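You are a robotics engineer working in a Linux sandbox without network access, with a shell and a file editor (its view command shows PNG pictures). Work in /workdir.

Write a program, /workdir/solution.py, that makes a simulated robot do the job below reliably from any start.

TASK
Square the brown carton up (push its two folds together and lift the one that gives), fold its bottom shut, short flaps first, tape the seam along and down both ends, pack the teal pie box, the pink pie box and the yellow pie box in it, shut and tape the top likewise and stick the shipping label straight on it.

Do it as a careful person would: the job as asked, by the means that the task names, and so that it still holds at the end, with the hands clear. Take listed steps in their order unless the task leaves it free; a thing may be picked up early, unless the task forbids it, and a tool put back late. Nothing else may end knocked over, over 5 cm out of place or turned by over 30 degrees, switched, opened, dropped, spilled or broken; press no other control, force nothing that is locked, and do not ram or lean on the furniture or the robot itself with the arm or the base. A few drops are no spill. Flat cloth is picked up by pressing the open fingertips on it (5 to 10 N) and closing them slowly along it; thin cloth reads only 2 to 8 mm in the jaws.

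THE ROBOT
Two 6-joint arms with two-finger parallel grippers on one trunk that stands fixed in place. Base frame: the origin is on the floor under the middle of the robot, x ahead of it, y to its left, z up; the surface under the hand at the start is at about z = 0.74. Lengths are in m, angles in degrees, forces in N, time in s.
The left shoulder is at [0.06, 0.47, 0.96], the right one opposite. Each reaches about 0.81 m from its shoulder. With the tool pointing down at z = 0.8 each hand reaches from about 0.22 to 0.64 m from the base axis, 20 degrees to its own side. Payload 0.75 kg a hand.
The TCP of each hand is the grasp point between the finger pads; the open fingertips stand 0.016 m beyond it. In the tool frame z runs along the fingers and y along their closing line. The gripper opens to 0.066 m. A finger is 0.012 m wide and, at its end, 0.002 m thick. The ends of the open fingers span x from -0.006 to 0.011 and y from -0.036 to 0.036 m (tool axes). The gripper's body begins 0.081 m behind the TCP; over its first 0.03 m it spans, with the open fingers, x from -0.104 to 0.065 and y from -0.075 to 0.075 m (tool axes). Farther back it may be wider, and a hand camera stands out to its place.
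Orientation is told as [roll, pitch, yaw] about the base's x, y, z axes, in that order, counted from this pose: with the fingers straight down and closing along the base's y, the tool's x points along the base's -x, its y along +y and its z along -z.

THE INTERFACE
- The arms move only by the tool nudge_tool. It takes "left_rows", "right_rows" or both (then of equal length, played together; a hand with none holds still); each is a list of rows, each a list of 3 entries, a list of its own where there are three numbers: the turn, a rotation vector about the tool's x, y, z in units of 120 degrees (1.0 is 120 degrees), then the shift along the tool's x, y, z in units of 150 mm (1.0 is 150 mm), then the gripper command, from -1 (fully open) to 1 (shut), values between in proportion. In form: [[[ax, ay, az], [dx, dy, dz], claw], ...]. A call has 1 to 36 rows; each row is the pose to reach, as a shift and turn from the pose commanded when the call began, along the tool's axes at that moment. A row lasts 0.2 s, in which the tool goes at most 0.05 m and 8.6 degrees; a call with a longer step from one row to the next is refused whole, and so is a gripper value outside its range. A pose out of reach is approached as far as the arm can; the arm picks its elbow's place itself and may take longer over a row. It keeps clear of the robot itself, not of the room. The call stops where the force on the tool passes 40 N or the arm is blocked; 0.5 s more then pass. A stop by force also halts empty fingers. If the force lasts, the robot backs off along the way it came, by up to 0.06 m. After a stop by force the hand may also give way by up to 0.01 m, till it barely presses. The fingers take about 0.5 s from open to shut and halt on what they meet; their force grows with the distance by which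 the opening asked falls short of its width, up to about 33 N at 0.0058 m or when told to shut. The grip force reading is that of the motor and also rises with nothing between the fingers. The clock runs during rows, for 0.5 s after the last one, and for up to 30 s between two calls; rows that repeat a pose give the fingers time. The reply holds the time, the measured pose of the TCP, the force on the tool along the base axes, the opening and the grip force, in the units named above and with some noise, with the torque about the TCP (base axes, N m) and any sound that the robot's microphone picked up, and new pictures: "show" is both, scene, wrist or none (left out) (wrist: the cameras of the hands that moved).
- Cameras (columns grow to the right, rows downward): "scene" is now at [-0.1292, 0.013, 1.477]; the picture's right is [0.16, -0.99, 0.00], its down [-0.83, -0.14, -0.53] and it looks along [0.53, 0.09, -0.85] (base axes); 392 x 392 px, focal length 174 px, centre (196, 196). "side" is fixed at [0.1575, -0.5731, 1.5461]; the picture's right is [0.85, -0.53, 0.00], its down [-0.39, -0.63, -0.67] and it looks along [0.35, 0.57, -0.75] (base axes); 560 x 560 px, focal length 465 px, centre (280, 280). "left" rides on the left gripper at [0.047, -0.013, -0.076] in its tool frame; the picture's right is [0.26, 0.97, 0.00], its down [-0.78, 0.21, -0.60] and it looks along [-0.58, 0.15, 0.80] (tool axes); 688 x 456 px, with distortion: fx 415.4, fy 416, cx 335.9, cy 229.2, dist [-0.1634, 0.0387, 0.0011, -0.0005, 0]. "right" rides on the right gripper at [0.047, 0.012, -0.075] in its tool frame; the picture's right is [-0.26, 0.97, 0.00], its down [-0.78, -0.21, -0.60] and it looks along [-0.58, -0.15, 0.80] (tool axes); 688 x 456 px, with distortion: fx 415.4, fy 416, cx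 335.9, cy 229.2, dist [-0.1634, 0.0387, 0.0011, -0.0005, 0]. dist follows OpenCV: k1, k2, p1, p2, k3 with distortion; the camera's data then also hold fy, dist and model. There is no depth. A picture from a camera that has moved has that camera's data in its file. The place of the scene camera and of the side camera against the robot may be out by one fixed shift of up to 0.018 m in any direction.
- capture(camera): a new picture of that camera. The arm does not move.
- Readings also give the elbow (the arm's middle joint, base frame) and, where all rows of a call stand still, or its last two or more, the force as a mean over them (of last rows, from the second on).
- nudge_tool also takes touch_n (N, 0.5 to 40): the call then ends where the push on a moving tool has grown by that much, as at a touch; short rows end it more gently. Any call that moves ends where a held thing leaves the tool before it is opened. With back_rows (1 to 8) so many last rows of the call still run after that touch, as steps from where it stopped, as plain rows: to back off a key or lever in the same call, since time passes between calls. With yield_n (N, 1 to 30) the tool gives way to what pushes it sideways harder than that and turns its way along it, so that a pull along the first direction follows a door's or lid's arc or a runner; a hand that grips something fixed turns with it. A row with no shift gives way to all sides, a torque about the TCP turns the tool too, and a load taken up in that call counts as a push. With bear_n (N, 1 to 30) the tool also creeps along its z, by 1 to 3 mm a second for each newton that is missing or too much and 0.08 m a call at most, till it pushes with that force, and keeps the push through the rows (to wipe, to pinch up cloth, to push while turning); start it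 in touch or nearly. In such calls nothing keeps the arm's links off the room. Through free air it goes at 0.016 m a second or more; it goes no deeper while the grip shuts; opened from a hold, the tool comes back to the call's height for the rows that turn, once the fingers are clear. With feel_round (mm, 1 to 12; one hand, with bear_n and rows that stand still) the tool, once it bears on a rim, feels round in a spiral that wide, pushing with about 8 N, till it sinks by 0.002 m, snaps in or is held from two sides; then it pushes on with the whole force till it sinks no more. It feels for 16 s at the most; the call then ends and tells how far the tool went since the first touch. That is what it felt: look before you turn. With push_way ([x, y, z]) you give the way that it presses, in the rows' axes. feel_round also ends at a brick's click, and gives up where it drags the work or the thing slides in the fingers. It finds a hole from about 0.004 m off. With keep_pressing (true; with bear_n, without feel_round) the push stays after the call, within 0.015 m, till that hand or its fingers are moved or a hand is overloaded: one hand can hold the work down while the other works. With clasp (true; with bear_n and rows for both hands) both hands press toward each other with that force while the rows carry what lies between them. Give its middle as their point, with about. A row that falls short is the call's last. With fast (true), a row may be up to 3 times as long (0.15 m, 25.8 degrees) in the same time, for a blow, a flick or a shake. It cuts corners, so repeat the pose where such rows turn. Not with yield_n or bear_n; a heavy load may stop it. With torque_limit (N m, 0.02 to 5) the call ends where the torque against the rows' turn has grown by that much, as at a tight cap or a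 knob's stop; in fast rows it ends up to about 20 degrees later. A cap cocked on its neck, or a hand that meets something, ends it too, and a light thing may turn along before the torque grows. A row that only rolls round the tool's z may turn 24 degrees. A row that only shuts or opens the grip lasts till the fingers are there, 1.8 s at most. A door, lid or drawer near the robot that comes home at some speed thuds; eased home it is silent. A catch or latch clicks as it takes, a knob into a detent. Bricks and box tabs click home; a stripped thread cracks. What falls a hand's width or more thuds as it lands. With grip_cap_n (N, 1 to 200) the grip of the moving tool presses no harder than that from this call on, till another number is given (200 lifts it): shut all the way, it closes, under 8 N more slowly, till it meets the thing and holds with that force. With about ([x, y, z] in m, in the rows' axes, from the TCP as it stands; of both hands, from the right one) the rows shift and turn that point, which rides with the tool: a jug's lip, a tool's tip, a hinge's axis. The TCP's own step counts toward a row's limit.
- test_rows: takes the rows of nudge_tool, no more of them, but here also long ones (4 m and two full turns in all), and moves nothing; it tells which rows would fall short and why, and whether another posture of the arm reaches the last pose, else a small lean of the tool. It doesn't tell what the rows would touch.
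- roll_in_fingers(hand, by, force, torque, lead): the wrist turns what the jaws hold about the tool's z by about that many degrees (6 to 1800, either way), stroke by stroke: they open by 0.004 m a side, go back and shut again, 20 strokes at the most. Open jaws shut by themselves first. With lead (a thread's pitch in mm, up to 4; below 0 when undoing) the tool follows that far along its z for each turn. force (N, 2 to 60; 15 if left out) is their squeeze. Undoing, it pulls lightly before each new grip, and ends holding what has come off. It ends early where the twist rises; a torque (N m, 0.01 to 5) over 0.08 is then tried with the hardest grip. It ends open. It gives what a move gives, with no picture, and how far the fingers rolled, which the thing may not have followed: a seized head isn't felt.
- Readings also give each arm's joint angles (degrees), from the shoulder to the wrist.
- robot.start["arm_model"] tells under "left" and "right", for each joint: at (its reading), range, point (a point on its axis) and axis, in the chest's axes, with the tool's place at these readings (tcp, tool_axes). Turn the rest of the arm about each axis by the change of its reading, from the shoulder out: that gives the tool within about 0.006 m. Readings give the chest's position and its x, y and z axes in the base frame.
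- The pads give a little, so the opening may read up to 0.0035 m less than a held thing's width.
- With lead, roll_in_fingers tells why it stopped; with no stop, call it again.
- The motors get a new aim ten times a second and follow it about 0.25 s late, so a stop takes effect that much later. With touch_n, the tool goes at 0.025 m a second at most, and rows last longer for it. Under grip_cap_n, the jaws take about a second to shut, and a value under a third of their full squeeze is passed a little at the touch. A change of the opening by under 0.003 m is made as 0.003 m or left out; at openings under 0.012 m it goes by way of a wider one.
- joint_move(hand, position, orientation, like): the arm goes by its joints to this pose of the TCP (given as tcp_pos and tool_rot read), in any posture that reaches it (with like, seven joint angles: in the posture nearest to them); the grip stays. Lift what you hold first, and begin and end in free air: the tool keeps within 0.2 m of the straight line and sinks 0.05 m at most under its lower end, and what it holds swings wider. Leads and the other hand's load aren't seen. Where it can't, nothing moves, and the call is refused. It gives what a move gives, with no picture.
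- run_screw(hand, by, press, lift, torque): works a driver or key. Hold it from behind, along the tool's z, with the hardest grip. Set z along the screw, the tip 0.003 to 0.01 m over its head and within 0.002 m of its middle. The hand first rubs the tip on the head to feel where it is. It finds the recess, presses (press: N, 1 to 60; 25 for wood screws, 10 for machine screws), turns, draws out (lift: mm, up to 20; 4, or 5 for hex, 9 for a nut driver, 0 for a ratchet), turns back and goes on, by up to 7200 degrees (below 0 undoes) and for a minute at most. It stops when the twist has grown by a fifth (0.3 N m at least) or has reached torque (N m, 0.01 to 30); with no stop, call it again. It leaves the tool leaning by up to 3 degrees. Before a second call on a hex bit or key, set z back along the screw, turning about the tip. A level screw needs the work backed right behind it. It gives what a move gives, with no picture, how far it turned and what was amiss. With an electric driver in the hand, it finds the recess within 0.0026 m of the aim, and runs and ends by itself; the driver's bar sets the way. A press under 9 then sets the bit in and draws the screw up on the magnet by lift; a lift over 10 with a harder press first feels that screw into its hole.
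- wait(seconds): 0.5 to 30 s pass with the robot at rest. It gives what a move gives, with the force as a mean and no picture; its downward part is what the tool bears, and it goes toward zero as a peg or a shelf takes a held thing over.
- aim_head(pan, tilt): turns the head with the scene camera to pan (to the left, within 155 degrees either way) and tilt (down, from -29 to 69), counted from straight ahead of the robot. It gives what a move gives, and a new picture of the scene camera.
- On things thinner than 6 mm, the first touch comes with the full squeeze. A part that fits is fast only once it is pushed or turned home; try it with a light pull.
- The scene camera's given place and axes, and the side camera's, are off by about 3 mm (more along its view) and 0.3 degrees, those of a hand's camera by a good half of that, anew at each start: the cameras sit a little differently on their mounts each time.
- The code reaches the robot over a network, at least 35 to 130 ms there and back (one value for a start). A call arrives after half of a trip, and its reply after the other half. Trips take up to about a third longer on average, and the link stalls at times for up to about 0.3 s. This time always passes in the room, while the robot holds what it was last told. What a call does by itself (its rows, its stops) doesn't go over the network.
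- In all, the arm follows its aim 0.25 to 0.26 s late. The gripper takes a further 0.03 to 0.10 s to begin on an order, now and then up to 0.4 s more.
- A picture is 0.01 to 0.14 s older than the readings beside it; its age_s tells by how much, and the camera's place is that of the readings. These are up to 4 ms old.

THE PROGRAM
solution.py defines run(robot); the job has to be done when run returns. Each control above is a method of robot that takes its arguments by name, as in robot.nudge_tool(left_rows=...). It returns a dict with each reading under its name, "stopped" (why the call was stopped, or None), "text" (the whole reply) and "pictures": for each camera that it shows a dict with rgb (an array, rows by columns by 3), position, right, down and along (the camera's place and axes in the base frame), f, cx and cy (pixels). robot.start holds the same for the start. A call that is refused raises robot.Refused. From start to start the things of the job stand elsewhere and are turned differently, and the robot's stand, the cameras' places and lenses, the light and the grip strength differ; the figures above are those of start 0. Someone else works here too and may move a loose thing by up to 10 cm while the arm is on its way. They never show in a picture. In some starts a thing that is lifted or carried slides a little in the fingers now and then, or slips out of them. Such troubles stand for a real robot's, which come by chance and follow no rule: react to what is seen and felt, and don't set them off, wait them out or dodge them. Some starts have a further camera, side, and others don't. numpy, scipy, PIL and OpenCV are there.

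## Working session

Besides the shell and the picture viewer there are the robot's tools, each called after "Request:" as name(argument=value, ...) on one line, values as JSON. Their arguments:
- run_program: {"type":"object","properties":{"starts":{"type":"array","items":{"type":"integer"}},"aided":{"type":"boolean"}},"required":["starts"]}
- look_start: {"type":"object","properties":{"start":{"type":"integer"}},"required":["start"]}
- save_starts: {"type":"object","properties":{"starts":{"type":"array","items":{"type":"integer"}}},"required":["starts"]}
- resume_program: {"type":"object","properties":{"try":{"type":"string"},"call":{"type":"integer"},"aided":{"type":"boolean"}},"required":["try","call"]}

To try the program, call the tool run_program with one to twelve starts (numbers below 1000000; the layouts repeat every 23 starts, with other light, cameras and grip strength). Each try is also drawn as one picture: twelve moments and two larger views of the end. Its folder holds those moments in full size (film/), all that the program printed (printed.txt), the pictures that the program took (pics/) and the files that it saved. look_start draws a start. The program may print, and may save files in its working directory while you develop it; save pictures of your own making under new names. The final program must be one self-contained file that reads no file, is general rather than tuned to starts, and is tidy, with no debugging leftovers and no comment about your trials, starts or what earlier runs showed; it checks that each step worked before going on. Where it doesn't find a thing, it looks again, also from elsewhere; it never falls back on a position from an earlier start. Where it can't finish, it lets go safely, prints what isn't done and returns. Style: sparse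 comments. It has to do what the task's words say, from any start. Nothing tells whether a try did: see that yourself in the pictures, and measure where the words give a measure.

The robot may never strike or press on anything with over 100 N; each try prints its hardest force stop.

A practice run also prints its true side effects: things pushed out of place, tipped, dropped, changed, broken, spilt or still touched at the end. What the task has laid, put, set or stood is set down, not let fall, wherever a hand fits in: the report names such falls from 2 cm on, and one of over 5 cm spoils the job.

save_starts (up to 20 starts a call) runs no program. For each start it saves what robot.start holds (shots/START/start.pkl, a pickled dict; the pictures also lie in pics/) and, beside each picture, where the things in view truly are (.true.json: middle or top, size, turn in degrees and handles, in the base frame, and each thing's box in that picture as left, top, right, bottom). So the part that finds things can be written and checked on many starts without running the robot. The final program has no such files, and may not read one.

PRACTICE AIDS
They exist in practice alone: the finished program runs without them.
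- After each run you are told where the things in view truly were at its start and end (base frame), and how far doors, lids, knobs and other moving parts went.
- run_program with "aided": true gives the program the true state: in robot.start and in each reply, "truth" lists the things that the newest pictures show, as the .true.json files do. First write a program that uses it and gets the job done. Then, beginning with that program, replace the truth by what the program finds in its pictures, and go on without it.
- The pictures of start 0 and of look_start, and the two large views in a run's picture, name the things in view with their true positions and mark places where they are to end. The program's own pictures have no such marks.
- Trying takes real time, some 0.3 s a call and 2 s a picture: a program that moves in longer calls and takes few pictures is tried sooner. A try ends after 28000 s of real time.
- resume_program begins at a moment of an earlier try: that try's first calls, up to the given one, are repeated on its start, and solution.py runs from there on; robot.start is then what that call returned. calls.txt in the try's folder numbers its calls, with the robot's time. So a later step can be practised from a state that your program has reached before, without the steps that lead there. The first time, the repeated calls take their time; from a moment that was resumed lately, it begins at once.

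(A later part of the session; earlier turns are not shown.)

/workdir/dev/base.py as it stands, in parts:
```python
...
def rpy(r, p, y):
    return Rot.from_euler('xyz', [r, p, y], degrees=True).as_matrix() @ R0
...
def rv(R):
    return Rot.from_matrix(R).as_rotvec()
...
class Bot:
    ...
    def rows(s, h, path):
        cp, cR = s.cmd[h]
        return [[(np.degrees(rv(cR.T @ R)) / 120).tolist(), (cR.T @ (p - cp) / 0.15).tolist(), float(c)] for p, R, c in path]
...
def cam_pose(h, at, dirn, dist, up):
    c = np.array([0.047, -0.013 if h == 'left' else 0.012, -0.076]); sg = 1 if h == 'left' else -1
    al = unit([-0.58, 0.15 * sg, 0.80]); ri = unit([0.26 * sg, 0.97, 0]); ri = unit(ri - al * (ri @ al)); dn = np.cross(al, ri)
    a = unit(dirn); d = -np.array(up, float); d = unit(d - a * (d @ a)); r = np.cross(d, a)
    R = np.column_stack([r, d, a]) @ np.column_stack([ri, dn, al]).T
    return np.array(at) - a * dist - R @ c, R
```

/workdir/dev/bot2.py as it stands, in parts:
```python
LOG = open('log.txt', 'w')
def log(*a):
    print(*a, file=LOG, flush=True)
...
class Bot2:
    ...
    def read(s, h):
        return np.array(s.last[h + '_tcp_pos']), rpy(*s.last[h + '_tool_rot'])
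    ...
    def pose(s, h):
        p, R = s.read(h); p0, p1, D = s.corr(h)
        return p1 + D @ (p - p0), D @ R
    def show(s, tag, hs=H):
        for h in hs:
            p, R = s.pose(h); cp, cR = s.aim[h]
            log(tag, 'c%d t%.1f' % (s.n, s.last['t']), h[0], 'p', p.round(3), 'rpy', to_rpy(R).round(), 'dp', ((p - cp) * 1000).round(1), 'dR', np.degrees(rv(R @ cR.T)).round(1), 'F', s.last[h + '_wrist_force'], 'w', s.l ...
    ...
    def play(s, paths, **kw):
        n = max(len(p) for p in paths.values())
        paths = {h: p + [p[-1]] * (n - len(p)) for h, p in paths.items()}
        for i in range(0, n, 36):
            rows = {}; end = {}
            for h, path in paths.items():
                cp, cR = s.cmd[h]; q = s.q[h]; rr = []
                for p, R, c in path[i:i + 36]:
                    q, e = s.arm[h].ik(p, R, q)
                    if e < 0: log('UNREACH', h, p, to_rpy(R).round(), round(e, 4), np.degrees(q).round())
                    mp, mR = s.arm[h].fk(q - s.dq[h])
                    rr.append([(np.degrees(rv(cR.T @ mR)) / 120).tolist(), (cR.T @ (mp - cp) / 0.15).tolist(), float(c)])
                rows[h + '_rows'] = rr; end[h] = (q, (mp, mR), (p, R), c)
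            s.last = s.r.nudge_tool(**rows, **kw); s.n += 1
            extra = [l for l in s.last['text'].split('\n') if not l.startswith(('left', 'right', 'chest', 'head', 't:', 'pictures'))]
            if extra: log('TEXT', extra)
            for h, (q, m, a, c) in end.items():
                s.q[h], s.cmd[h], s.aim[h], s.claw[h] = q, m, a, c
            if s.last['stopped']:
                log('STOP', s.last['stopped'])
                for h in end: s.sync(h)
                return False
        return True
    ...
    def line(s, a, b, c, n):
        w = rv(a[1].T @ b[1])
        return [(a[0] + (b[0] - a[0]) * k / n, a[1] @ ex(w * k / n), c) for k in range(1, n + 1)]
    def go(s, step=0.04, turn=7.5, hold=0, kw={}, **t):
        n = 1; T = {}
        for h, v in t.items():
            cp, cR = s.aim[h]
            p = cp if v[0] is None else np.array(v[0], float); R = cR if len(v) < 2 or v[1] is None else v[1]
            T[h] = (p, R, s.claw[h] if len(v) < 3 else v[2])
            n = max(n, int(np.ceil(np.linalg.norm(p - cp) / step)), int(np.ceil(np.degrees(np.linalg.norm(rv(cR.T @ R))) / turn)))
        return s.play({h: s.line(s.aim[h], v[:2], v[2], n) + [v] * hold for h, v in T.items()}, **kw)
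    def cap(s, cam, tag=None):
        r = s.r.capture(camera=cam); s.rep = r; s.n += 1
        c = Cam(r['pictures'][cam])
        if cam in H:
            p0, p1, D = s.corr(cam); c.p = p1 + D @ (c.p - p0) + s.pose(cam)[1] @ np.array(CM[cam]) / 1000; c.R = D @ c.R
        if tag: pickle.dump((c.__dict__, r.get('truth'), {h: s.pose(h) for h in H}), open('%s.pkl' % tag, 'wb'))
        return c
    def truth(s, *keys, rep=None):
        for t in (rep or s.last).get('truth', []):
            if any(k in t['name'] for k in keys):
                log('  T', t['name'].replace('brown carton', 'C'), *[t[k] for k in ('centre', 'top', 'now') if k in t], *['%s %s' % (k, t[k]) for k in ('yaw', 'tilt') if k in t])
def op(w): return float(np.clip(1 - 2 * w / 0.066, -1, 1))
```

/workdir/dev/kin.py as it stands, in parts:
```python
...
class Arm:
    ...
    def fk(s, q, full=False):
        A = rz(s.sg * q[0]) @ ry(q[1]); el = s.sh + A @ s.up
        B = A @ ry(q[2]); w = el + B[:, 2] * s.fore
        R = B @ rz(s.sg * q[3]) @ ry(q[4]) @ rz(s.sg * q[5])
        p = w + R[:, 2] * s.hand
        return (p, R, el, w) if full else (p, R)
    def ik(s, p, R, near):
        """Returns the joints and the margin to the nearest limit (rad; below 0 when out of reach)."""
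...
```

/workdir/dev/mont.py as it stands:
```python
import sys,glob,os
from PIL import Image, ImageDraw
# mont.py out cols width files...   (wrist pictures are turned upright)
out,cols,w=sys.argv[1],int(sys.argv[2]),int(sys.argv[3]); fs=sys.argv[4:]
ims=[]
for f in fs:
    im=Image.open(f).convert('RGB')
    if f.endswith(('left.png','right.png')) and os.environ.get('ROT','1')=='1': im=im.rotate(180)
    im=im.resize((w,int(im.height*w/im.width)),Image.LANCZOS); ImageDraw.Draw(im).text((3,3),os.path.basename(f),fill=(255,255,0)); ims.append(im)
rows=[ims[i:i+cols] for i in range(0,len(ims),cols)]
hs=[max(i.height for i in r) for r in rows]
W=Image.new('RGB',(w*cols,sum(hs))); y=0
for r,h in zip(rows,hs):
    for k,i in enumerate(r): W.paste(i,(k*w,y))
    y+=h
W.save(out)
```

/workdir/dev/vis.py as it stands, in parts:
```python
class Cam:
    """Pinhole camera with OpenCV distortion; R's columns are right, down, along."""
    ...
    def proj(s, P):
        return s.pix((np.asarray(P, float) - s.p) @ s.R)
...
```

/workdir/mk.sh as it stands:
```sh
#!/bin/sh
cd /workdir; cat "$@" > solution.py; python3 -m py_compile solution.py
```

View /tmp/m.png

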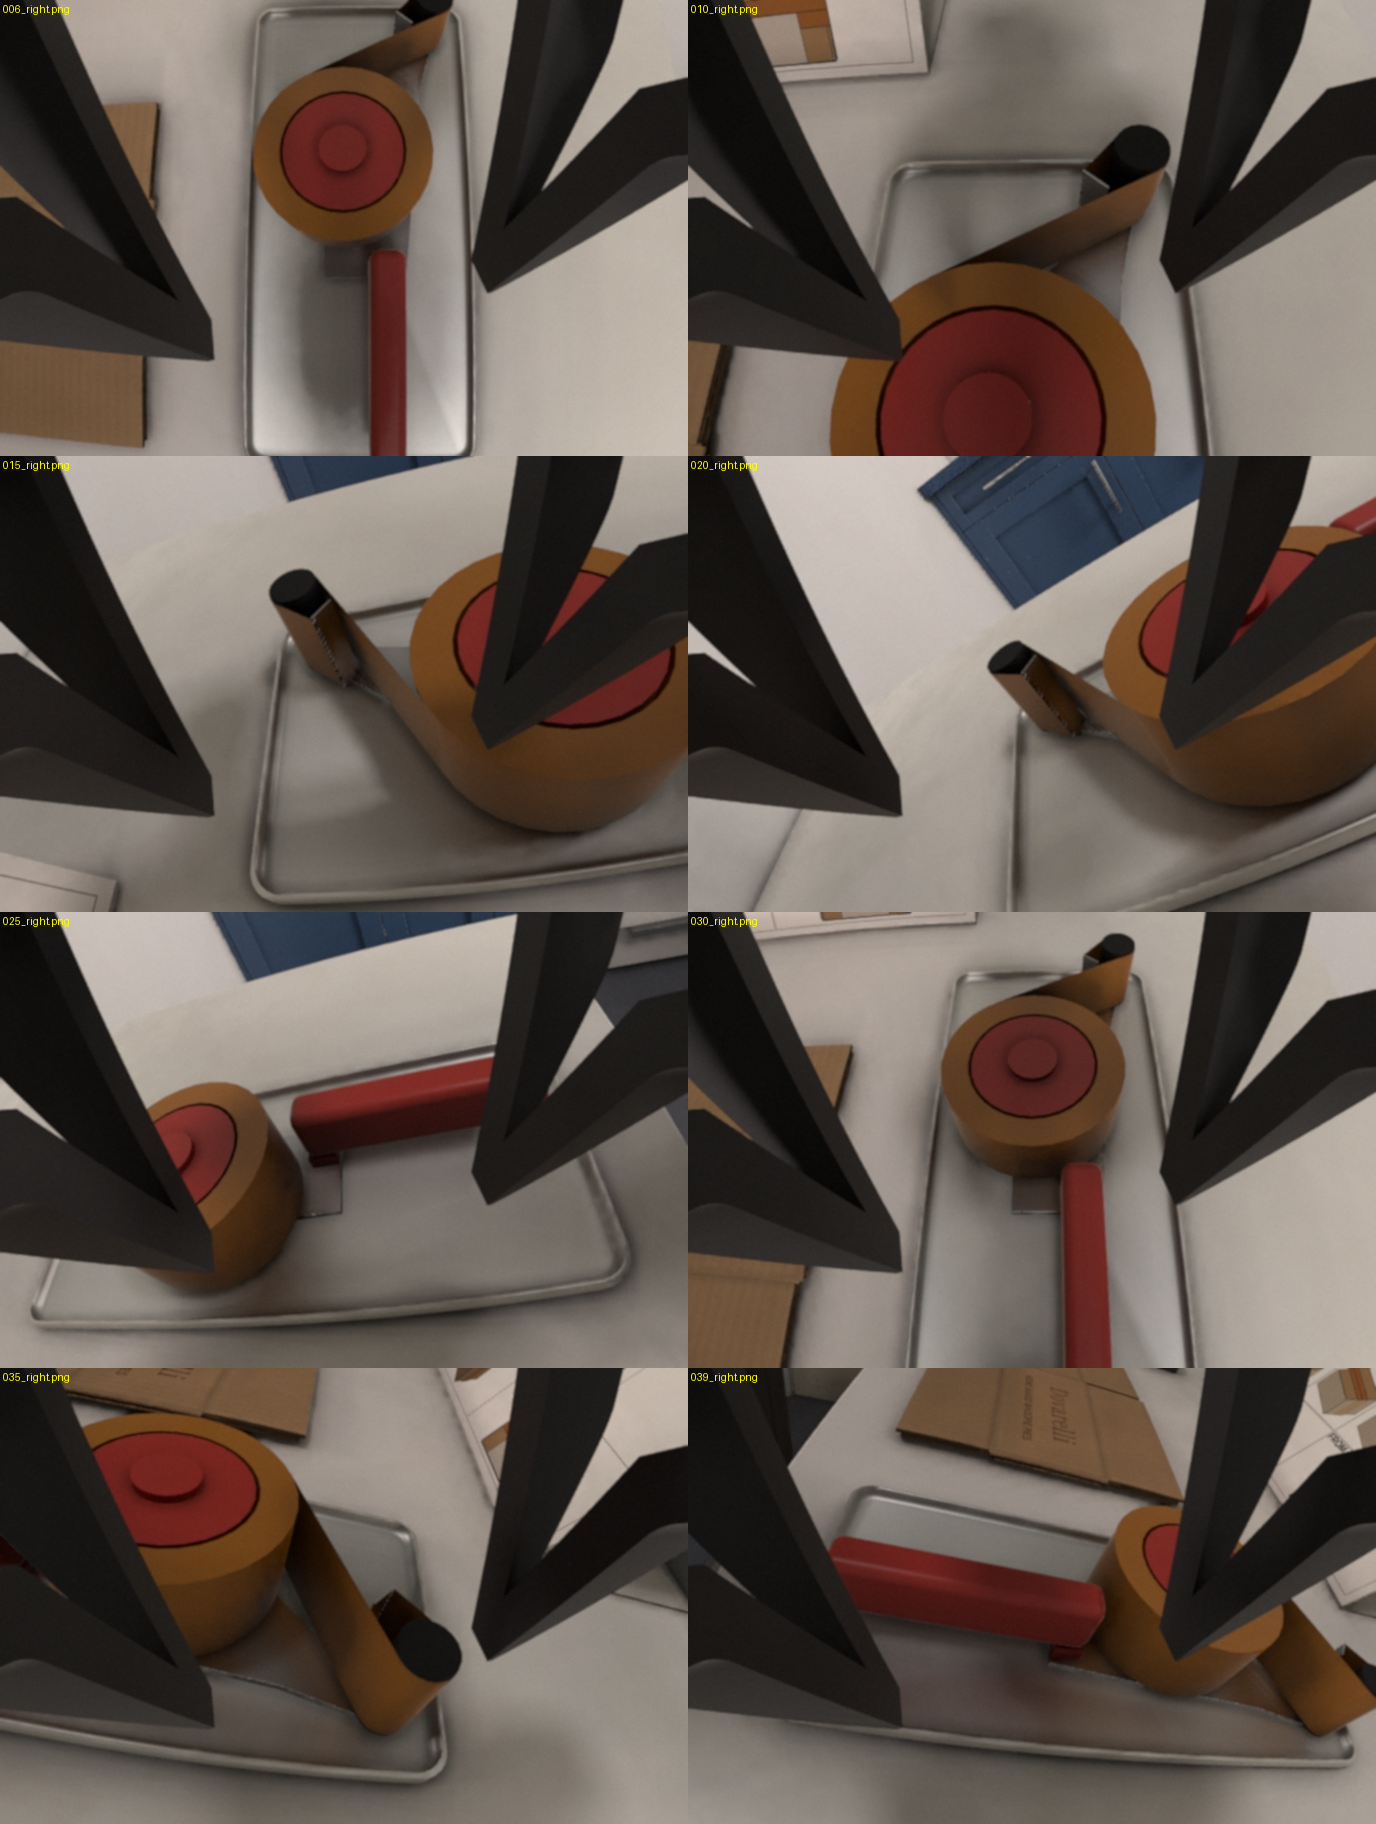

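```bash
cd /workdir; cat > dev/ortho.py <<'E'
for f in ('base','kin','vis'): exec(open(f'/workdir/dev/{f}.py').read())
def load(f):
    d,tr,po=pickle.load(open(f,'rb')); c=Cam.__new__(Cam); c.__dict__.update(d); c.truth=tr; c.poses=po; return c
def ortho(c,o,ex_,ey,xr,yr,res=0.0005,grid=0.01,gain=1.0):
    xs=np.arange(xr[0],xr[1],res); ys=np.arange(yr[0],yr[1],res)
    P=np.array(o)+xs[None,:,None]*np.array(ex_)+ys[:,None,None]*np.array(ey)
    uv=c.proj(P).astype(np.float32); im=cv2.remap(c.rgb,uv[...,0],uv[...,1],cv2.INTER_CUBIC)
    im=np.clip(255*(im/255.)**(1/gain),0,255).astype(np.uint8)
    if grid:
        g=im.copy()
        for x in np.arange(np.ceil(xr[0]/grid),xr[1]/grid):
            X=int(round((x*grid-xr[0])/res)); cv2.line(g,(X,0),(X,9999),(0,255,255) if x%5 else (0,255,0),1)
        for y in np.arange(np.ceil(yr[0]/grid),yr[1]/grid):
            Y=int(round((y*grid-yr[0])/res)); cv2.line(g,(0,Y),(9999,Y),(0,255,255) if y%5 else (0,255,0),1)
        im=cv2.addWeighted(im,.78,g,.22,0)
        for x in np.arange(np.ceil(xr[0]/grid/5),xr[1]/grid/5): cv2.putText(im,'%d'%round(x*grid*5000),(int((x*grid*5-xr[0])/res)+2,12),0,.4,(255,255,0))
        for y in np.arange(np.ceil(yr[0]/grid/5),yr[1]/grid/5): cv2.putText(im,'%d'%round(y*grid*5000),(2,int((y*grid*5-yr[0])/res)-2),0,.4,(255,255,0))
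    return im
def save(im,f='/tmp/m.png'): cv2.imwrite(f,im[...,::-1])
E
python3 - <<'E'
exec(open('dev/ortho.py').read())
R='runs/007_start22/'
o=[0.5,-0.47,0]
a=ortho(load(R+'g0.pkl'),[0.5,-0.47,0.7985],[1,0,0],[0,-1,0],(-.17,.17),(-.075,.075),0.00033,gain=1.5)
b=ortho(load(R+'g7.pkl'),[0.5,-0.47-0.017-0.011,0.744],[1,0,0],[0,0,-1],(-.17,.17),(-.07,.01),0.00033,gain=1.5)
c=[ortho(load(R+'g%d.pkl'%i),[0.5,-0.47,0.7985],[1,0,0],[0,-1,0],(.08,.165),(.0,.08),0.00025,gain=1.8) for i in (1,2,6)]
c=np.hstack(c); w=min(a.shape[1],c.shape[1]); save(np.vstack([a[:,:w],b[:,:w],c[:,:w]]))
L=[]
for i in (0,2,3,4):
    c=load(R+'h%d.pkl'%i); p,Rr=c.poses['left']
    e=Rr[:,0] if i in(0,4) else Rr[:,1]
    L.append(ortho(c,p,e,Rr[:,2],(-.12,.12),(-.22,.03),0.0005,gain=2.2))
save(np.vstack([np.hstack(L[:2]),np.hstack(L[2:])]),'/tmp/m2.png')
E
```

```text
(no output)
```

View /tmp/m.png

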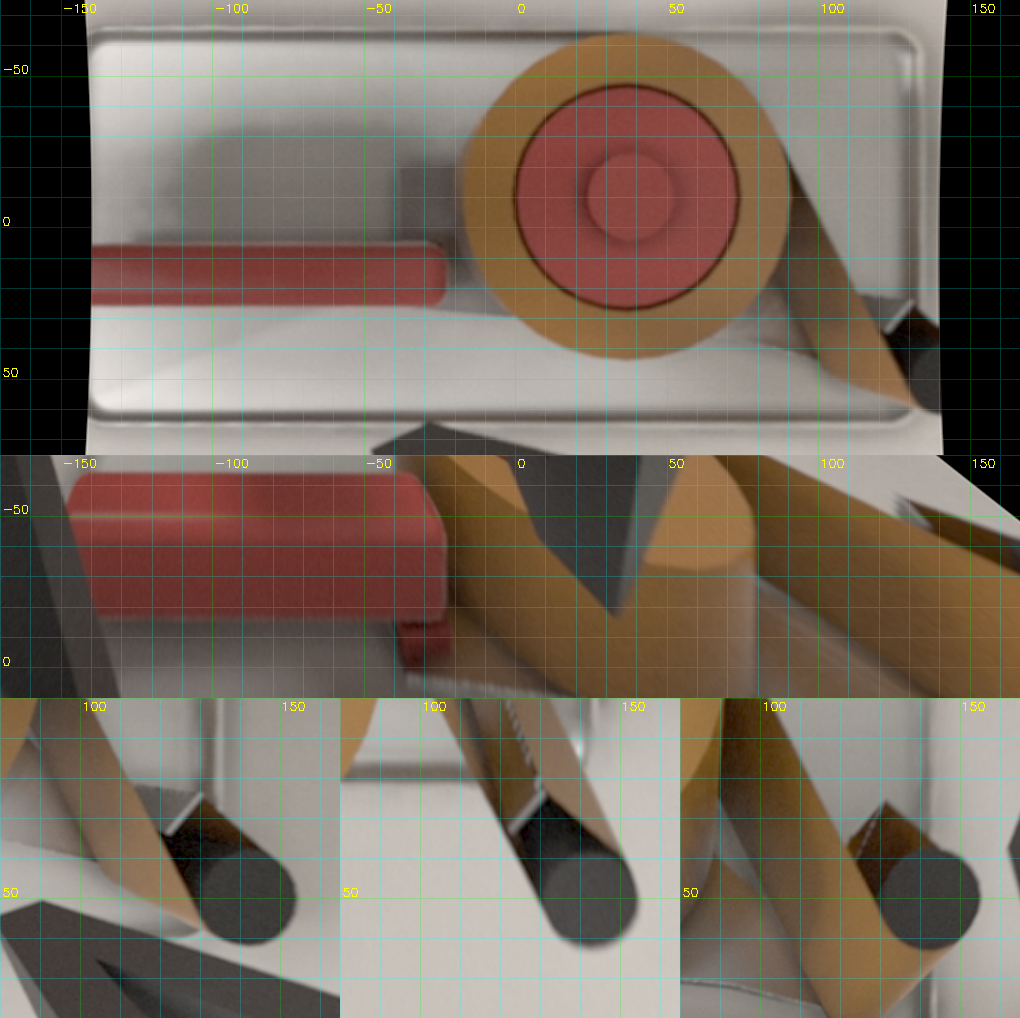

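View /tmp/m2.png

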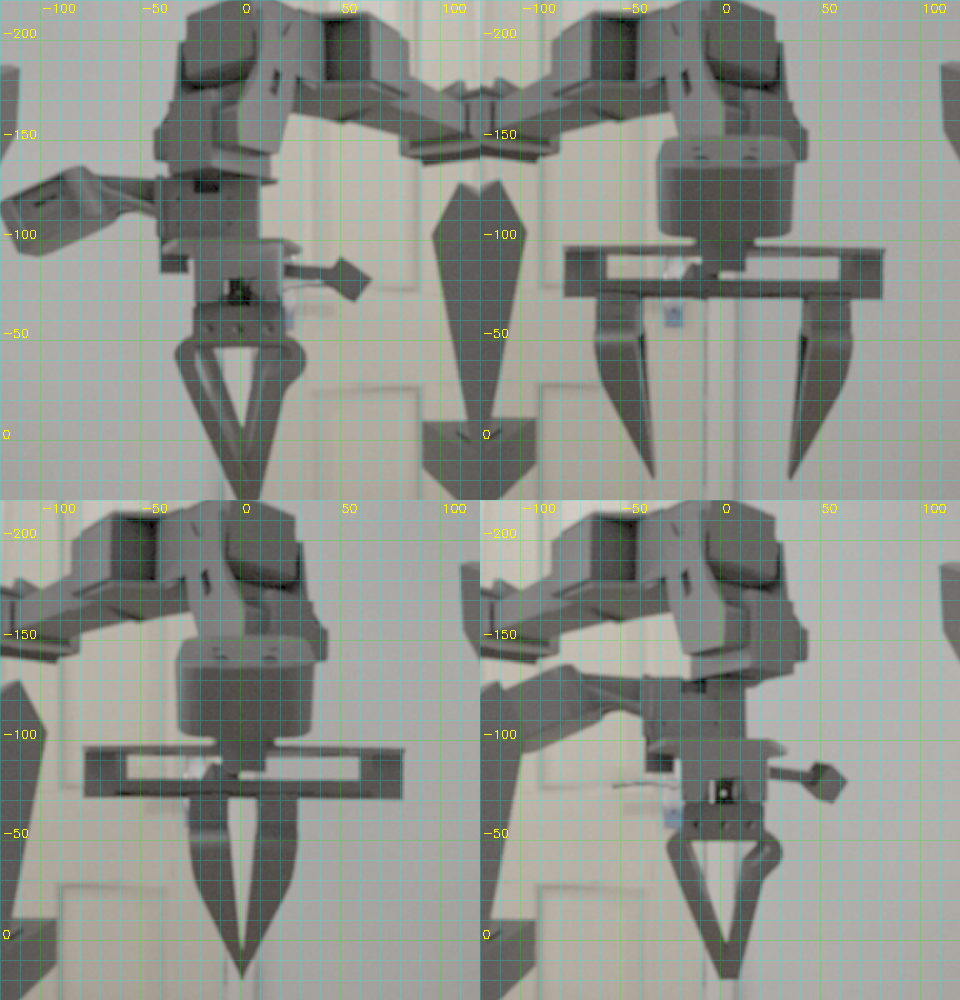

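```bash
cd /workdir
cat > dev/gun.py <<'E'
Z = np.array([0, 0, 1.0])
def hd(a): return np.array([np.cos(np.radians(a)), np.sin(np.radians(a)), 0])
def gunR(psi, phi):
    M = hd(psi); f = np.radians(phi)
    u = -Z * np.cos(f) - M * np.sin(f); v = -Z * np.sin(f) + M * np.cos(f)
    return np.column_stack([u, -v, np.cross(Z, M)])
GP, GR = np.array([-0.185, 0.033, -0.002]), rpy(0, -25, 0)
def hand(p, R): return np.array(p) + R @ GP, R @ GR
def take_gun(b, o=(0.6415, -0.52, 0.773)):
    p, R = hand(o, np.eye(3))
    b.go(right=(p - R[:, 2] * 0.07 + Z * 0.04, R, op(0.05))); b.go(right=(p - R[:, 2] * 0.05,)); b.go(right=(p,), step=0.01, hold=2); b.show('at', ['right'])
    b.go(right=(p, R, 1), hold=4); b.show('grip', ['right']); b.cap('right', 'grip')
    b.go(right=(p + Z * 0.2,), step=0.015, hold=3); b.show('lift', ['right']); b.cap('right', 'lift'); b.truth('tape', rep=b.rep)
E
cat > dev/e4.py <<'E'
def run(robot):
    b = Bot2(robot)
    b.go(left=([0.40,0.30,1.0],rpy(0,0,0)), right=([0.38,-0.45,1.0],rpy(0,0,0)))
    take_gun(b)
    b.go(right=([0.42,-0.40,1.08],))
    S=np.array([0.50,-0.27,0.765]); psi=120; M=hd(psi)
    b.go(right=hand(S+Z*0.06,gunR(psi,20)),turn=5,step=0.02,hold=2); b.show('up',['right']); b.cap('right','up'); b.truth('tape', rep=b.rep)
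    b.go(left=cam_pose('left',[0.47,-0.2,0.79],[0.25,-0.9,-0.35],0.32,[0,0,-1]))
    def obs(t,cams=('left',)):
        b.show(t,['right'])
        for c in cams: b.cap(c,t+c)
        b.truth('tape','carton inside', rep=b.rep)
    obs('a',('left','side'))
    b.go(right=hand(S+Z*0.01,gunR(psi,20)),step=0.01,hold=2); obs('b')
    b.go(right=hand(S-Z*0.003,gunR(psi,20)),step=0.004,hold=2); obs('c')
    b.go(right=hand(S-Z*0.008,gunR(psi,20)),step=0.004,hold=2); obs('d')
    b.go(right=hand(S-Z*0.008+M*0.08,gunR(psi,20)),step=0.006,hold=2); obs('e',('left','side'))
    b.go(right=hand(S+Z*0.03+M*0.12,gunR(psi,20)),step=0.006,hold=2); obs('f',('left','side'))
    b.go(right=hand(S+Z*0.03+M*0.12,gunR(psi,-30)),step=0.006,turn=4,hold=2); obs('g',('left','side'))
    b.go(right=hand(S+Z*0.04+M*0.14,gunR(psi,-45)),step=0.006,turn=4,hold=2); obs('h',('left','side'))
    b.go(right=hand(S+Z*0.08+M*0.16,gunR(psi,-45)),step=0.006,turn=4,hold=2); obs('i',('left','side'))
E
cat > x.sh <<'E'
#!/bin/sh
cd /workdir; ./mk.sh dev/base.py dev/kin.py dev/vis.py dev/bot2.py dev/gun.py "$@"; python3 dev/dry.py 2>&1 | head -20
E
chmod +x x.sh; ./x.sh dev/e4.py
```

```text
UNREACH right [ 0.479  -0.257   1.0171] [ 47.  48. -99.] -0.3953 [ 28.  -4. 126. 198.   5. -50.]
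UNREACH right [ 0.4812 -0.2517  1.0148] [  46.   52. -103.] -0.6562 [ 29.  -3. 126. 213.   8. -60.]
UNREACH right [ 0.4834 -0.2464  1.0125] [  44.   55. -108.] -0.7857 [ 31.  -2. 126. 220.  12. -62.]
UNREACH right [ 0.4856 -0.2411  1.0101] [  41.   58. -114.] -0.8747 [ 33.  -1. 125. 225.  15. -61.]
UNREACH right [ 0.4856 -0.2411  1.0101] [  41.   58. -114.] -0.8747 [ 33.  -1. 125. 225.  15. -61.]
UNREACH right [ 0.4856 -0.2411  1.0101] [  41.   58. -114.] -0.8747 [ 33.  -1. 125. 225.  15. -61.]
UNREACH right [ 0.4856 -0.2411  1.0018] [  41.   58. -114.] -0.8031 [ 33.   0. 126. 221.  17. -57.]
UNREACH right [ 0.4856 -0.2411  0.9935] [  41.   58. -114.] -0.7419 [ 33.   1. 127. 218.  18. -53.]
UNREACH right [ 0.4856 -0.2411  0.9851] [  41.   58. -114.] -0.6894 [ 33.   2. 128. 214.  19. -50.]
UNREACH right [ 0.4856 -0.2411  0.9768] [  41.   58. -114.] -0.6442 [ 33.   4. 128. 212.  21. -47.]
UNREACH right [ 0.4856 -0.2411  0.9685] [  41.   58. -114.] -0.6051 [ 33.   5. 129. 210.  22. -45.]
UNREACH right [ 0.4856 -0.2411  0.9601] [  41.   58. -114.] -0.5711 [ 33.   6. 129. 208.  24. -43.]
UNREACH right [ 0.4856 -0.2411  0.9601] [  41.   58. -114.] -0.5711 [ 33.   6. 129. 208.  24. -43.]
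UNREACH right [ 0.4856 -0.2411  0.9601] [  41.   58. -114.] -0.5711 [ 33.   6. 129. 208.  24. -43.]
UNREACH right [ 0.4856 -0.2411  0.9569] [  41.   58. -114.] -0.5591 [ 33.   7. 129. 207.  24. -42.]
UNREACH right [ 0.4856 -0.2411  0.9536] [  41.   58. -114.] -0.5476 [ 33.   7. 129. 206.  25. -41.]
UNREACH right [ 0.4856 -0.2411  0.9504] [  41.   58. -114.] -0.5367 [ 33.   8. 130. 206.  26. -41.]
UNREACH right [ 0.4856 -0.2411  0.9471] [  41.   58. -114.] -0.5264 [ 33.   8. 130. 205.  26. -40.]
UNREACH right [ 0.4856 -0.2411  0.9471] [  41.   58. -114.] -0.5264 [ 33.   8. 130. 205.  26. -40.]
UNREACH right [ 0.4856 -0.2411  0.9471] [  41.   58. -114.] -0.5264 [ 33.   8. 130. 205.  26. -40.]
```

```bash
cd /workdir; cat >> dev/bot2.py <<'E'
def solve(b, h, p, R):
    """The posture with most room to the limits that is near the present one."""
    best = None
    for n4 in (-1.5, 0, 1.5):
        for n5 in (-1, 1):
            for n6 in (-2, 0, 2):
                q, m = b.arm[h].ik(np.array(p, float), R, np.array([0, 0, 0, n4, n5, n6]))
                k = np.abs(q - b.q[h]).sum() + 10 * max(0, 0.5 - m) + 2 * max(0, abs(q[3]) - 1.6)
                if best is None or k < best[0]: best = (k, q)
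    return best[1]
def jgo(b, hold=1, **t):
    """Straight in joint space, as rows."""
    Q = {h: solve(b, h, *v[:2]) for h, v in t.items()}
    for h in t:
        if Q[h][4] * b.q[h][4] < 0: log('CROSS', h, np.degrees(b.q[h]).round(), np.degrees(Q[h]).round())
    n = 1
    while True:
        P = {h: [b.arm[h].fk(b.q[h] + (Q[h] - b.q[h]) * k / n) for k in range(n + 1)] for h in t}
        if all(np.linalg.norm(a[0] - c[0]) < 0.04 and np.linalg.norm(rv(a[1].T @ c[1])) < 0.125 for p in P.values() for a, c in zip(p, p[1:])) and all(abs(Q[h] - b.q[h]).max() / n < 0.15 for h in t): break
        n += 1
    return b.play({h: [(*x, t[h][2] if len(t[h]) > 2 else b.claw[h]) for x in P[h][1:] + P[h][-1:] * hold] for h in t})
E
sed -i 's/S=np.array(\[0.50,-0.27,0.765\]); psi=120/S=np.array([0.55,-0.22,0.765]); psi=165/; s/b.go(right=hand(S+Z\*0.06,gunR(psi,20)),turn=5,step=0.02,hold=2)/jgo(b,right=hand(S+Z*0.08,gunR(psi,20)))/; s/b.go(left=cam_pose(.left.,\[0.47,-0.2,0.79\],\[0.25,-0.9,-0.35\],0.32,\[0,0,-1\]))/jgo(b,left=cam_pose("left",[0.49,-0.2,0.79],[0.2,-0.9,-0.45],0.3,[0,0,-1]))/' dev/e4.py; ./x.sh dev/e4.py; cut -c1-200 /tmp/dry/log.txt | sed 's/dp.*q/q/'
```

```text
TEXT ['']
TEXT ['']
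TEXT ['']
TEXT ['']
at c4 t0.0 r p [ 0.456 -0.487  0.771] rpy [  0. -25.   0.] q [ -4  22 130  21   4 -20] 
TEXT ['']
grip c5 t0.0 r p [ 0.456 -0.487  0.771] rpy [  0. -25.  -0.] q [ -4  22 130  21   4 -20] 
TEXT ['']
lift c7 t0.0 r p [ 0.456 -0.487  0.971] rpy [ -0. -25.  -0.] q [ -4  -5 117   3  43  -2] 
TEXT ['']
TEXT ['']
up c10 t0.0 r p [ 0.519 -0.21   1.03 ] rpy [ 41.  58. -69.] q [ 13  13 103  82  47  57] 
TEXT ['']
a c12 t0.0 r p [ 0.519 -0.21   1.03 ] rpy [ 41.  58. -69.] q [ 13  13 103  82  47  57] 
TEXT ['']
b c15 t0.0 r p [ 0.519 -0.21   0.96 ] rpy [ 41.  58. -69.] q [ 13  19 108  93  47  40] 
TEXT ['']
c c17 t0.0 r p [ 0.519 -0.21   0.947] rpy [ 41.  58. -69.] q [ 13  21 109  95  47  37] 
TEXT ['']
d c19 t0.0 r p [ 0.519 -0.21   0.942] rpy [ 41.  58. -69.] q [ 13  22 109  96  47  36] 
TEXT ['']
e c21 t0.0 r p [ 0.442 -0.189  0.942] rpy [ 41.  58. -69.] q [ 20  12 125 108  43  26] 
TEXT ['']
f c24 t0.0 r p [ 0.403 -0.179  0.98 ] rpy [ 41.  58. -69.] q [ 24   2 130 106  39  33] 
TEXT ['']
g c27 t0.0 r p [ 0.552 -0.218  0.939] rpy [ -54.   52. -152.] q [ 7 37 83 77 71 99] 
TEXT ['']
h c30 t0.0 r p [ 0.564 -0.222  0.912] rpy [ -67.   40. -162.] q [  6  46  74  78  79 112] 
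TEXT ['']
i c33 t0.0 r p [ 0.545 -0.217  0.952] rpy [ -67.   40. -162.] q [  7  39  80  78  78 114] 
```

```bash
cd /workdir; sed -i 's/rpy(0, -25, 0)/rpy(0, -10, 0)/; s/-0.185, 0.033/-0.187, 0.033/' dev/gun.py; sed -i "s/if not l.startswith((/if l and not l.startswith((/" dev/bot2.py; ./x.sh dev/e4.py; grep CROSS /tmp/dry/log.txt
```

```text
(no output)
```

Request:
run_program(starts=[22], aided=true)

```text
start 22: the program ran to its end; ended at 47 s after 35 calls; force stops 0; side effects: order gun is still touched; picture: runs/008_start22/film.png
truly, at the start (base frame, m): brown carton middle [0.465, -0.065, 0.742], turned -90.0 degrees; pie box middle [0.43, 0.125, 0.762], turned 0.0 degrees; brown carton inside top [0.42, -0.065, 0.818], turned -90.0 degrees; pie box middle [0.43, 0.205, 0.762], turned 0.0 degrees; pie box middle [0.43, 0.285, 0.762], turned 0.0 degrees; shipping label middle [0.62, 0.16, 0.815], turned -90.0 degrees; order tray middle [0.43, 0.205, 0.745], turned -90.0 degrees; brown carton left bottom flap middle [0.38, -0.035, 0.748], turned to 0.0 degrees (shut 90.0, open 0.0); brown carton front bottom flap middle [0.376, -0.065, 0.742], turned to 0.0 degrees (shut 90.0, open 0.0); brown carton back bottom flap middle [0.376, -0.215, 0.751], turned to 0.0 degrees (shut 90.0, open 0.0); brown carton left wall middle [0.465, -0.035, 0.748], turned to 2.0 degrees (shut 90.0, open 0.0); brown carton right bottom flap middle [0.38, -0.245, 0.744], turned to -0.0 degrees (shut 90.0, open 0.0); brown carton back wall middle [0.465, -0.215, 0.751], turned to 178.0 degrees (shut 90.0, open 0.0); brown carton right wall middle [0.465, -0.245, 0.744], turned to 2.0 degrees (shut 90.0, open 0.0); label feeder middle [0.646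, 0.16, 0.777], turned -90.0 degrees; brown carton left top flap middle [0.55, -0.035, 0.748], turned to 0.0 degrees (shut 90.0, open 0.0)
truly, at the end (base frame, m): pie box middle [0.43, 0.125, 0.762], turned 0.0 degrees; brown carton inside top [0.42, -0.065, 0.818], turned -90.0 degrees; pie box middle [0.43, 0.205, 0.762], turned 0.0 degrees; pie box middle [0.43, 0.285, 0.762], turned 0.0 degrees; shipping label middle [0.62, 0.16, 0.815], turned -90.0 degrees; red tape gun middle [0.529, -0.181, 0.889], turned 126.0 degrees; brown carton left wall middle [0.465, -0.035, 0.748], turned to 2.0 degrees (shut 90.0, open 0.0); brown carton left bottom flap middle [0.38, -0.035, 0.748], turned to 0.0 degrees (shut 90.0, open 0.0); brown carton front bottom flap middle [0.376, -0.065, 0.742], turned to 0.0 degrees (shut 90.0, open 0.0); brown carton left top flap middle [0.55, -0.035, 0.748], turned to 0.4 degrees (shut 90.0, open 0.0); brown carton front top flap middle [0.554, -0.065, 0.742], turned to -0.0 degrees (shut 90.0, open 0.0); brown carton back top flap middle [0.554, -0.215, 0.751], turned to 0.5 degrees (shut 90.0, open 0.0); brown carton back wall middle [0.465, -0.215, 0.751], turned to 178.0 degrees (shut 90.0, open 0.0); brown carton right wall middle [0.465, -0.245, 0.744], turned to 2.0 degrees (shut 90.0, open 0.0); brown carton back bottom flap middle [0.376, -0.215, 0.751], turned to 0.0 degrees (shut 90.0, open 0.0); brown carton right bottom flap middle [0.38, -0.245, 0.744], turned to -0.0 degrees (shut 90.0, open 0.0)
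truly, parts that move: brown carton left bottom flap turns from 90 (shut) to 0 (open) degrees: 0 at the start, 0 to 0 on the way, 0 at the end; brown carton front bottom flap turns from 90 (shut) to 0 (open) degrees: 0 at the start, 0 to 0 on the way, 0 at the end; brown carton back bottom flap turns from 90 (shut) to 0 (open) degrees: 0 at the start, 0 to 0 on the way, 0 at the end; brown carton left wall turns from 90 (shut) to 0 (open) degrees: 2 at the start, 2 to 2 on the way, 2 at the end; brown carton right bottom flap turns from 90 (shut) to 0 (open) degrees: -0 at the start, -0 to -0 on the way, -0 at the end; brown carton back wall turns from 90 (shut) to 0 (open) degrees: 178 at the start, 178 to 178 on the way, 178 at the end; brown carton right wall turns from 90 (shut) to 0 (open) degrees: 2 at the start, 2 to 2 on the way, 2 at the end; brown carton left top flap turns from 90 (shut) to 0 (open) degrees: 0 at the start, 0 to 0.4 on the way, 0.4 at the end
```

```bash
cd /workdir; R=runs/008_start22; sed 's/ q \[.*//' $R/log.txt | grep -v inside| cut -c1-170; ls $R/pics/*.png | xargs -n1 basename | tr '\n' ' '; python3 dev/mont.py /tmp/m.png 3 500 $(ls $R/pics/*right.png | sed -n 2,4p) $(ls $R/pics/*left.png | sed -n 2,10p)
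```

```text
at c4 t7.3 r p [ 0.451 -0.483  0.769] rpy [  1. -10.  -0.] dp [-3.6  3.7 -1.6] dR [1.1 0.4 0.1] F [-5.2, 0.7, 3.2] w 0.0499 g 0.1
grip c5 t9.0 r p [ 0.451 -0.483  0.769] rpy [  1. -10.  -0.] dp [-3.4  3.6 -1.7] dR [ 1.1  0.4 -0.1] F [-4.4, -0.4, 2.8] w 0.0217 g 32.9
lift c7 t13.0 r p [ 0.449 -0.485  0.952] rpy [ 1. -8. -0.] dp [ -5.9   1.6 -18.7] dR [ 1.1  2.5 -0.1] F [2.1, 0.7, -10.2] w 0.0217 g 32.4
  T red tape gun [0.496, -0.468, 0.927] yaw 0.0 tilt 31
up c10 t19.1 r p [ 0.517 -0.208  1.03 ] rpy [ 64.  68. -43.] dp [-2.1  1.8 -1.8] dR [0.2 0.7 0.6] F [0.1, -0.4, -1.0] w 0.0215 g 32.8
  T red tape gun [0.555, -0.185, 0.988] yaw 48.0 tilt 119
a c12 t23.0 r p [ 0.517 -0.208  1.03 ] rpy [ 64.  68. -43.] dp [-2.1  1.8 -1.7] dR [0.2 0.8 0.6] F [0.2, -0.9, -1.7] w 0.0215 g 33.7
  T red tape gun [0.555, -0.185, 0.988] yaw 48.0 tilt 119
b c15 t25.5 r p [ 0.518 -0.208  0.96 ] rpy [ 62.  69. -44.] dp [-0.3  1.7 -2.2] dR [0.1 1.5 0.3] F [1.1, 0.7, -0.4] w 0.0215 g 32.8
  T red tape gun [0.557, -0.186, 0.917] yaw 49.0 tilt 119
c c17 t27.3 r p [ 0.518 -0.208  0.948] rpy [ 62.  69. -44.] dp [-0.7  1.8 -1. ] dR [0.2 1.5 0.4] F [1.7, 0.5, -0.2] w 0.0215 g 32.8
  T red tape gun [0.556, -0.185, 0.905] yaw 49.0 tilt 119
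d c19 t28.7 r p [ 0.518 -0.208  0.945] rpy [ 63.  69. -43.] dp [-1.   1.8  0.5] dR [0.6 1.3 0.3] F [2.0, 0.4, 0.6] w 0.0215 g 33.0
  T red tape gun [0.556, -0.185, 0.902] yaw 49.0 tilt 120
e c21 t32.5 r p [ 0.444 -0.188  0.943] rpy [ 66.  69. -41.] dp [ 2.3  0.7 -1. ] dR [1.  0.4 0. ] F [6.8, 1.4, -4.0] w 0.0215 g 33.1
  T red tape gun [0.483, -0.165, 0.901] yaw 48.0 tilt 120
f c24 t35.6 r p [ 0.403 -0.178  0.972] rpy [ 60.  69. -46.] dp [ -0.3   0.2 -10.3] dR [-0.3  1.9  0.1] F [7.3, 2.7, -10.5] w 0.0215 g 33.5
  T red tape gun [0.441, -0.156, 0.928] yaw 49.0 tilt 119
g c27 t42.1 r p [ 0.548 -0.216  0.934] rpy [ -73.   58. -175.] dp [-4.1  3.  -6.9] dR [0.  0.3 0.4] F [-4.9, -0.4, -1.7] w 0.0215 g 32.6
  T red tape gun [0.545, -0.182, 0.882] yaw 116.0 tilt 117
h c30 t44.2 r p [ 0.562 -0.219  0.908] rpy [-80.  44. 180.] dp [-3.4  3.3 -5.6] dR [-0.5 -0.3  0.2] F [-8.9, -0.3, -0.7] w 0.0215 g 32.8
  T red tape gun [0.546, -0.182, 0.861] yaw 125.0 tilt 111
i c33 t46.9 r p [ 0.546 -0.217  0.936] rpy [-80.  43. 180.] dp [  0.1  -0.4 -18.2] dR [-0.2  1.1  0.4] F [10.8, 0.0, -10.2] w 0.0215 g 33.0
  T red tape gun [0.529, -0.181, 0.889] yaw 126.0 tilt 111
000_left.png 000_right.png 000_scene.png 000_side.png 007_right.png 010_right.png 014_right.png 016_left.png 017_side.png 020_left.png 022_left.png 024_left.png 027_left.png 028_side.png 030_left.png 031_side.png 034_left.png 035_side.png 037_left.png 038_side.png 040_left.png 041_side.png 
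```

View /tmp/m.png

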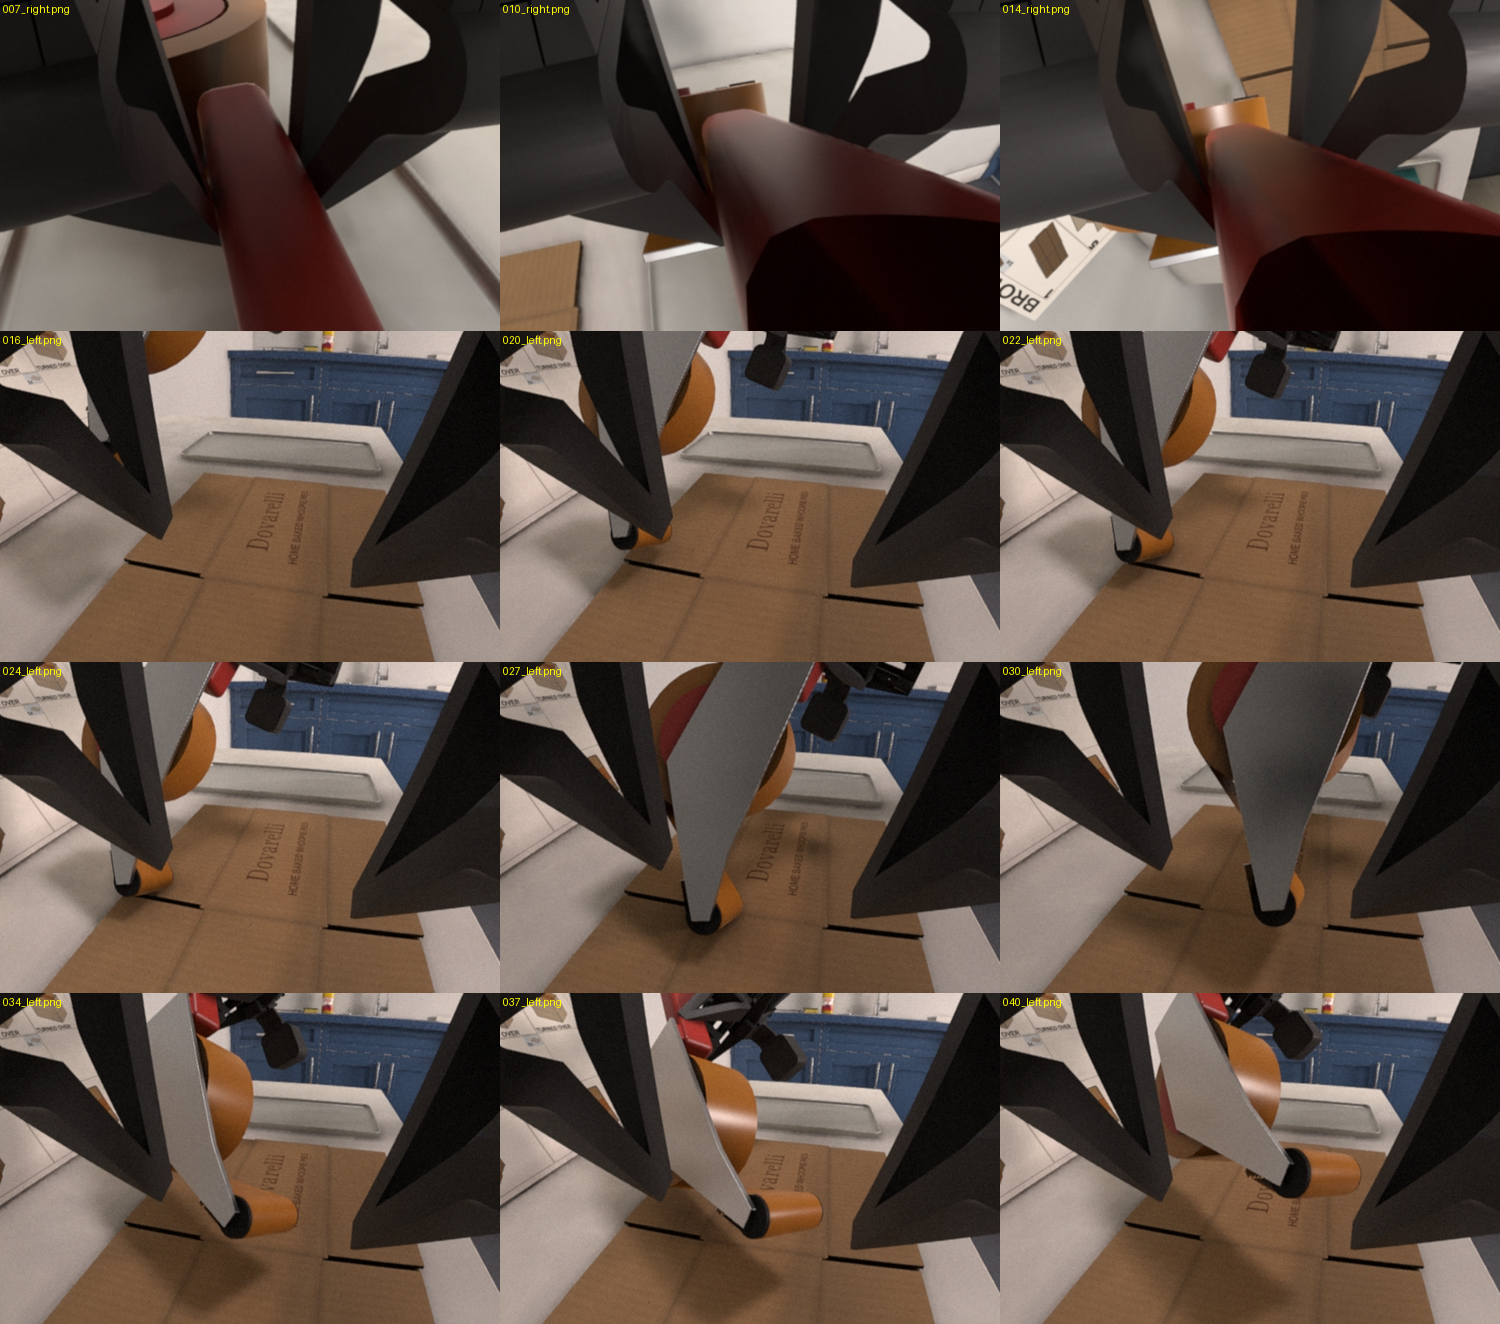

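```bash
cd /workdir
python3 - <<'E'
s=open('dev/bot2.py').read()
s=s.replace("rr = []\n","rr = []; qs = []\n").replace("                    mp, mR =","                    qs.append(q - s.dq[h])\n                    mp, mR =")
s=s.replace("rows[h + '_rows'] = rr;","rows[h + '_rows'] = rr; QS[h] = qs;").replace("rows = {}; end = {}","rows = {}; end = {}; QS = {}")
s=s.replace("            extra = [","            pickle.dump((QS, {k: v for k, v in s.last.items() if k not in ('pictures', 'text', 'truth')}), TRACE); TRACE.flush()\n            extra = [")
s=s.replace("LOG = open","TRACE = open('trace.pkl', 'wb')\nLOG = open")
open('dev/bot2.py','w').write(s)
s=open('dev/gun.py').read()
s=s.replace("GP, GR = np.array([-0.187, 0.033, -0.002]), rpy(0, -10, 0)","GP, GR = np.array([-0.1957, 0.033, -0.0028]), rpy(0, -39, 0)").replace("p, R = hand(o, np.eye(3))","p, R = np.array(o) + [-0.187, 0.033, -0.002], rpy(0, -10, 0)")
open('dev/gun.py','w').write(s)
E
cat > dev/e4.py <<'E'
def run(robot):
    b = Bot2(robot)
    b.go(left=([0.40,0.30,1.0],rpy(0,0,0)), right=([0.38,-0.45,1.0],rpy(0,0,0)))
    take_gun(b)
    b.go(right=([0.42,-0.40,1.08],))
    S=np.array([0.52,-0.20,0.765]); psi=165; M=hd(psi)
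    jgo(b,right=hand(S+Z*0.08,gunR(psi,20)))
    jgo(b,left=cam_pose("left",[0.46,-0.18,0.79],[0.2,-0.9,-0.45],0.27,[0,0,-1]))
    def obs(t,cams=('left',)):
        b.show(t,['right'])
        p,R=b.pose('right'); G=R@GR.T; log('   roller',(p-G@GP).round(4))
        for c in cams: b.cap(c,t+c)
        b.truth('tape', rep=b.rep)
    b.go(right=hand(S+Z*0.01,gunR(psi,20)),step=0.01,hold=2); obs('b')
    b.go(right=hand(S-Z*0.005,gunR(psi,20)),step=0.004,hold=2); obs('c')
    b.go(right=hand(S-Z*0.012,gunR(psi,20)),step=0.004,hold=2); obs('d')
    b.go(right=hand(S-Z*0.012+M*0.07,gunR(psi,20)),step=0.006,hold=2); obs('e',('left','side'))
    b.go(right=hand(S+Z*0.045+M*0.10,gunR(psi,20)),step=0.006,hold=2); obs('f',('left','side'))
    b.go(right=hand(S+Z*0.045+M*0.10,gunR(psi,-30)),step=0.006,turn=4,hold=2); obs('g',('left','side'))
    b.go(right=hand(S+Z*0.05+M*0.11,gunR(psi,-45)),step=0.006,turn=4,hold=2); obs('h',('left','side'))
    b.go(right=hand(S+Z*0.09+M*0.13,gunR(psi,-45)),step=0.006,turn=4,hold=2); obs('i',('left','side'))
E
./x.sh dev/e4.py; grep CROSS /tmp/dry/log.txt
```

```text
(no output)
```

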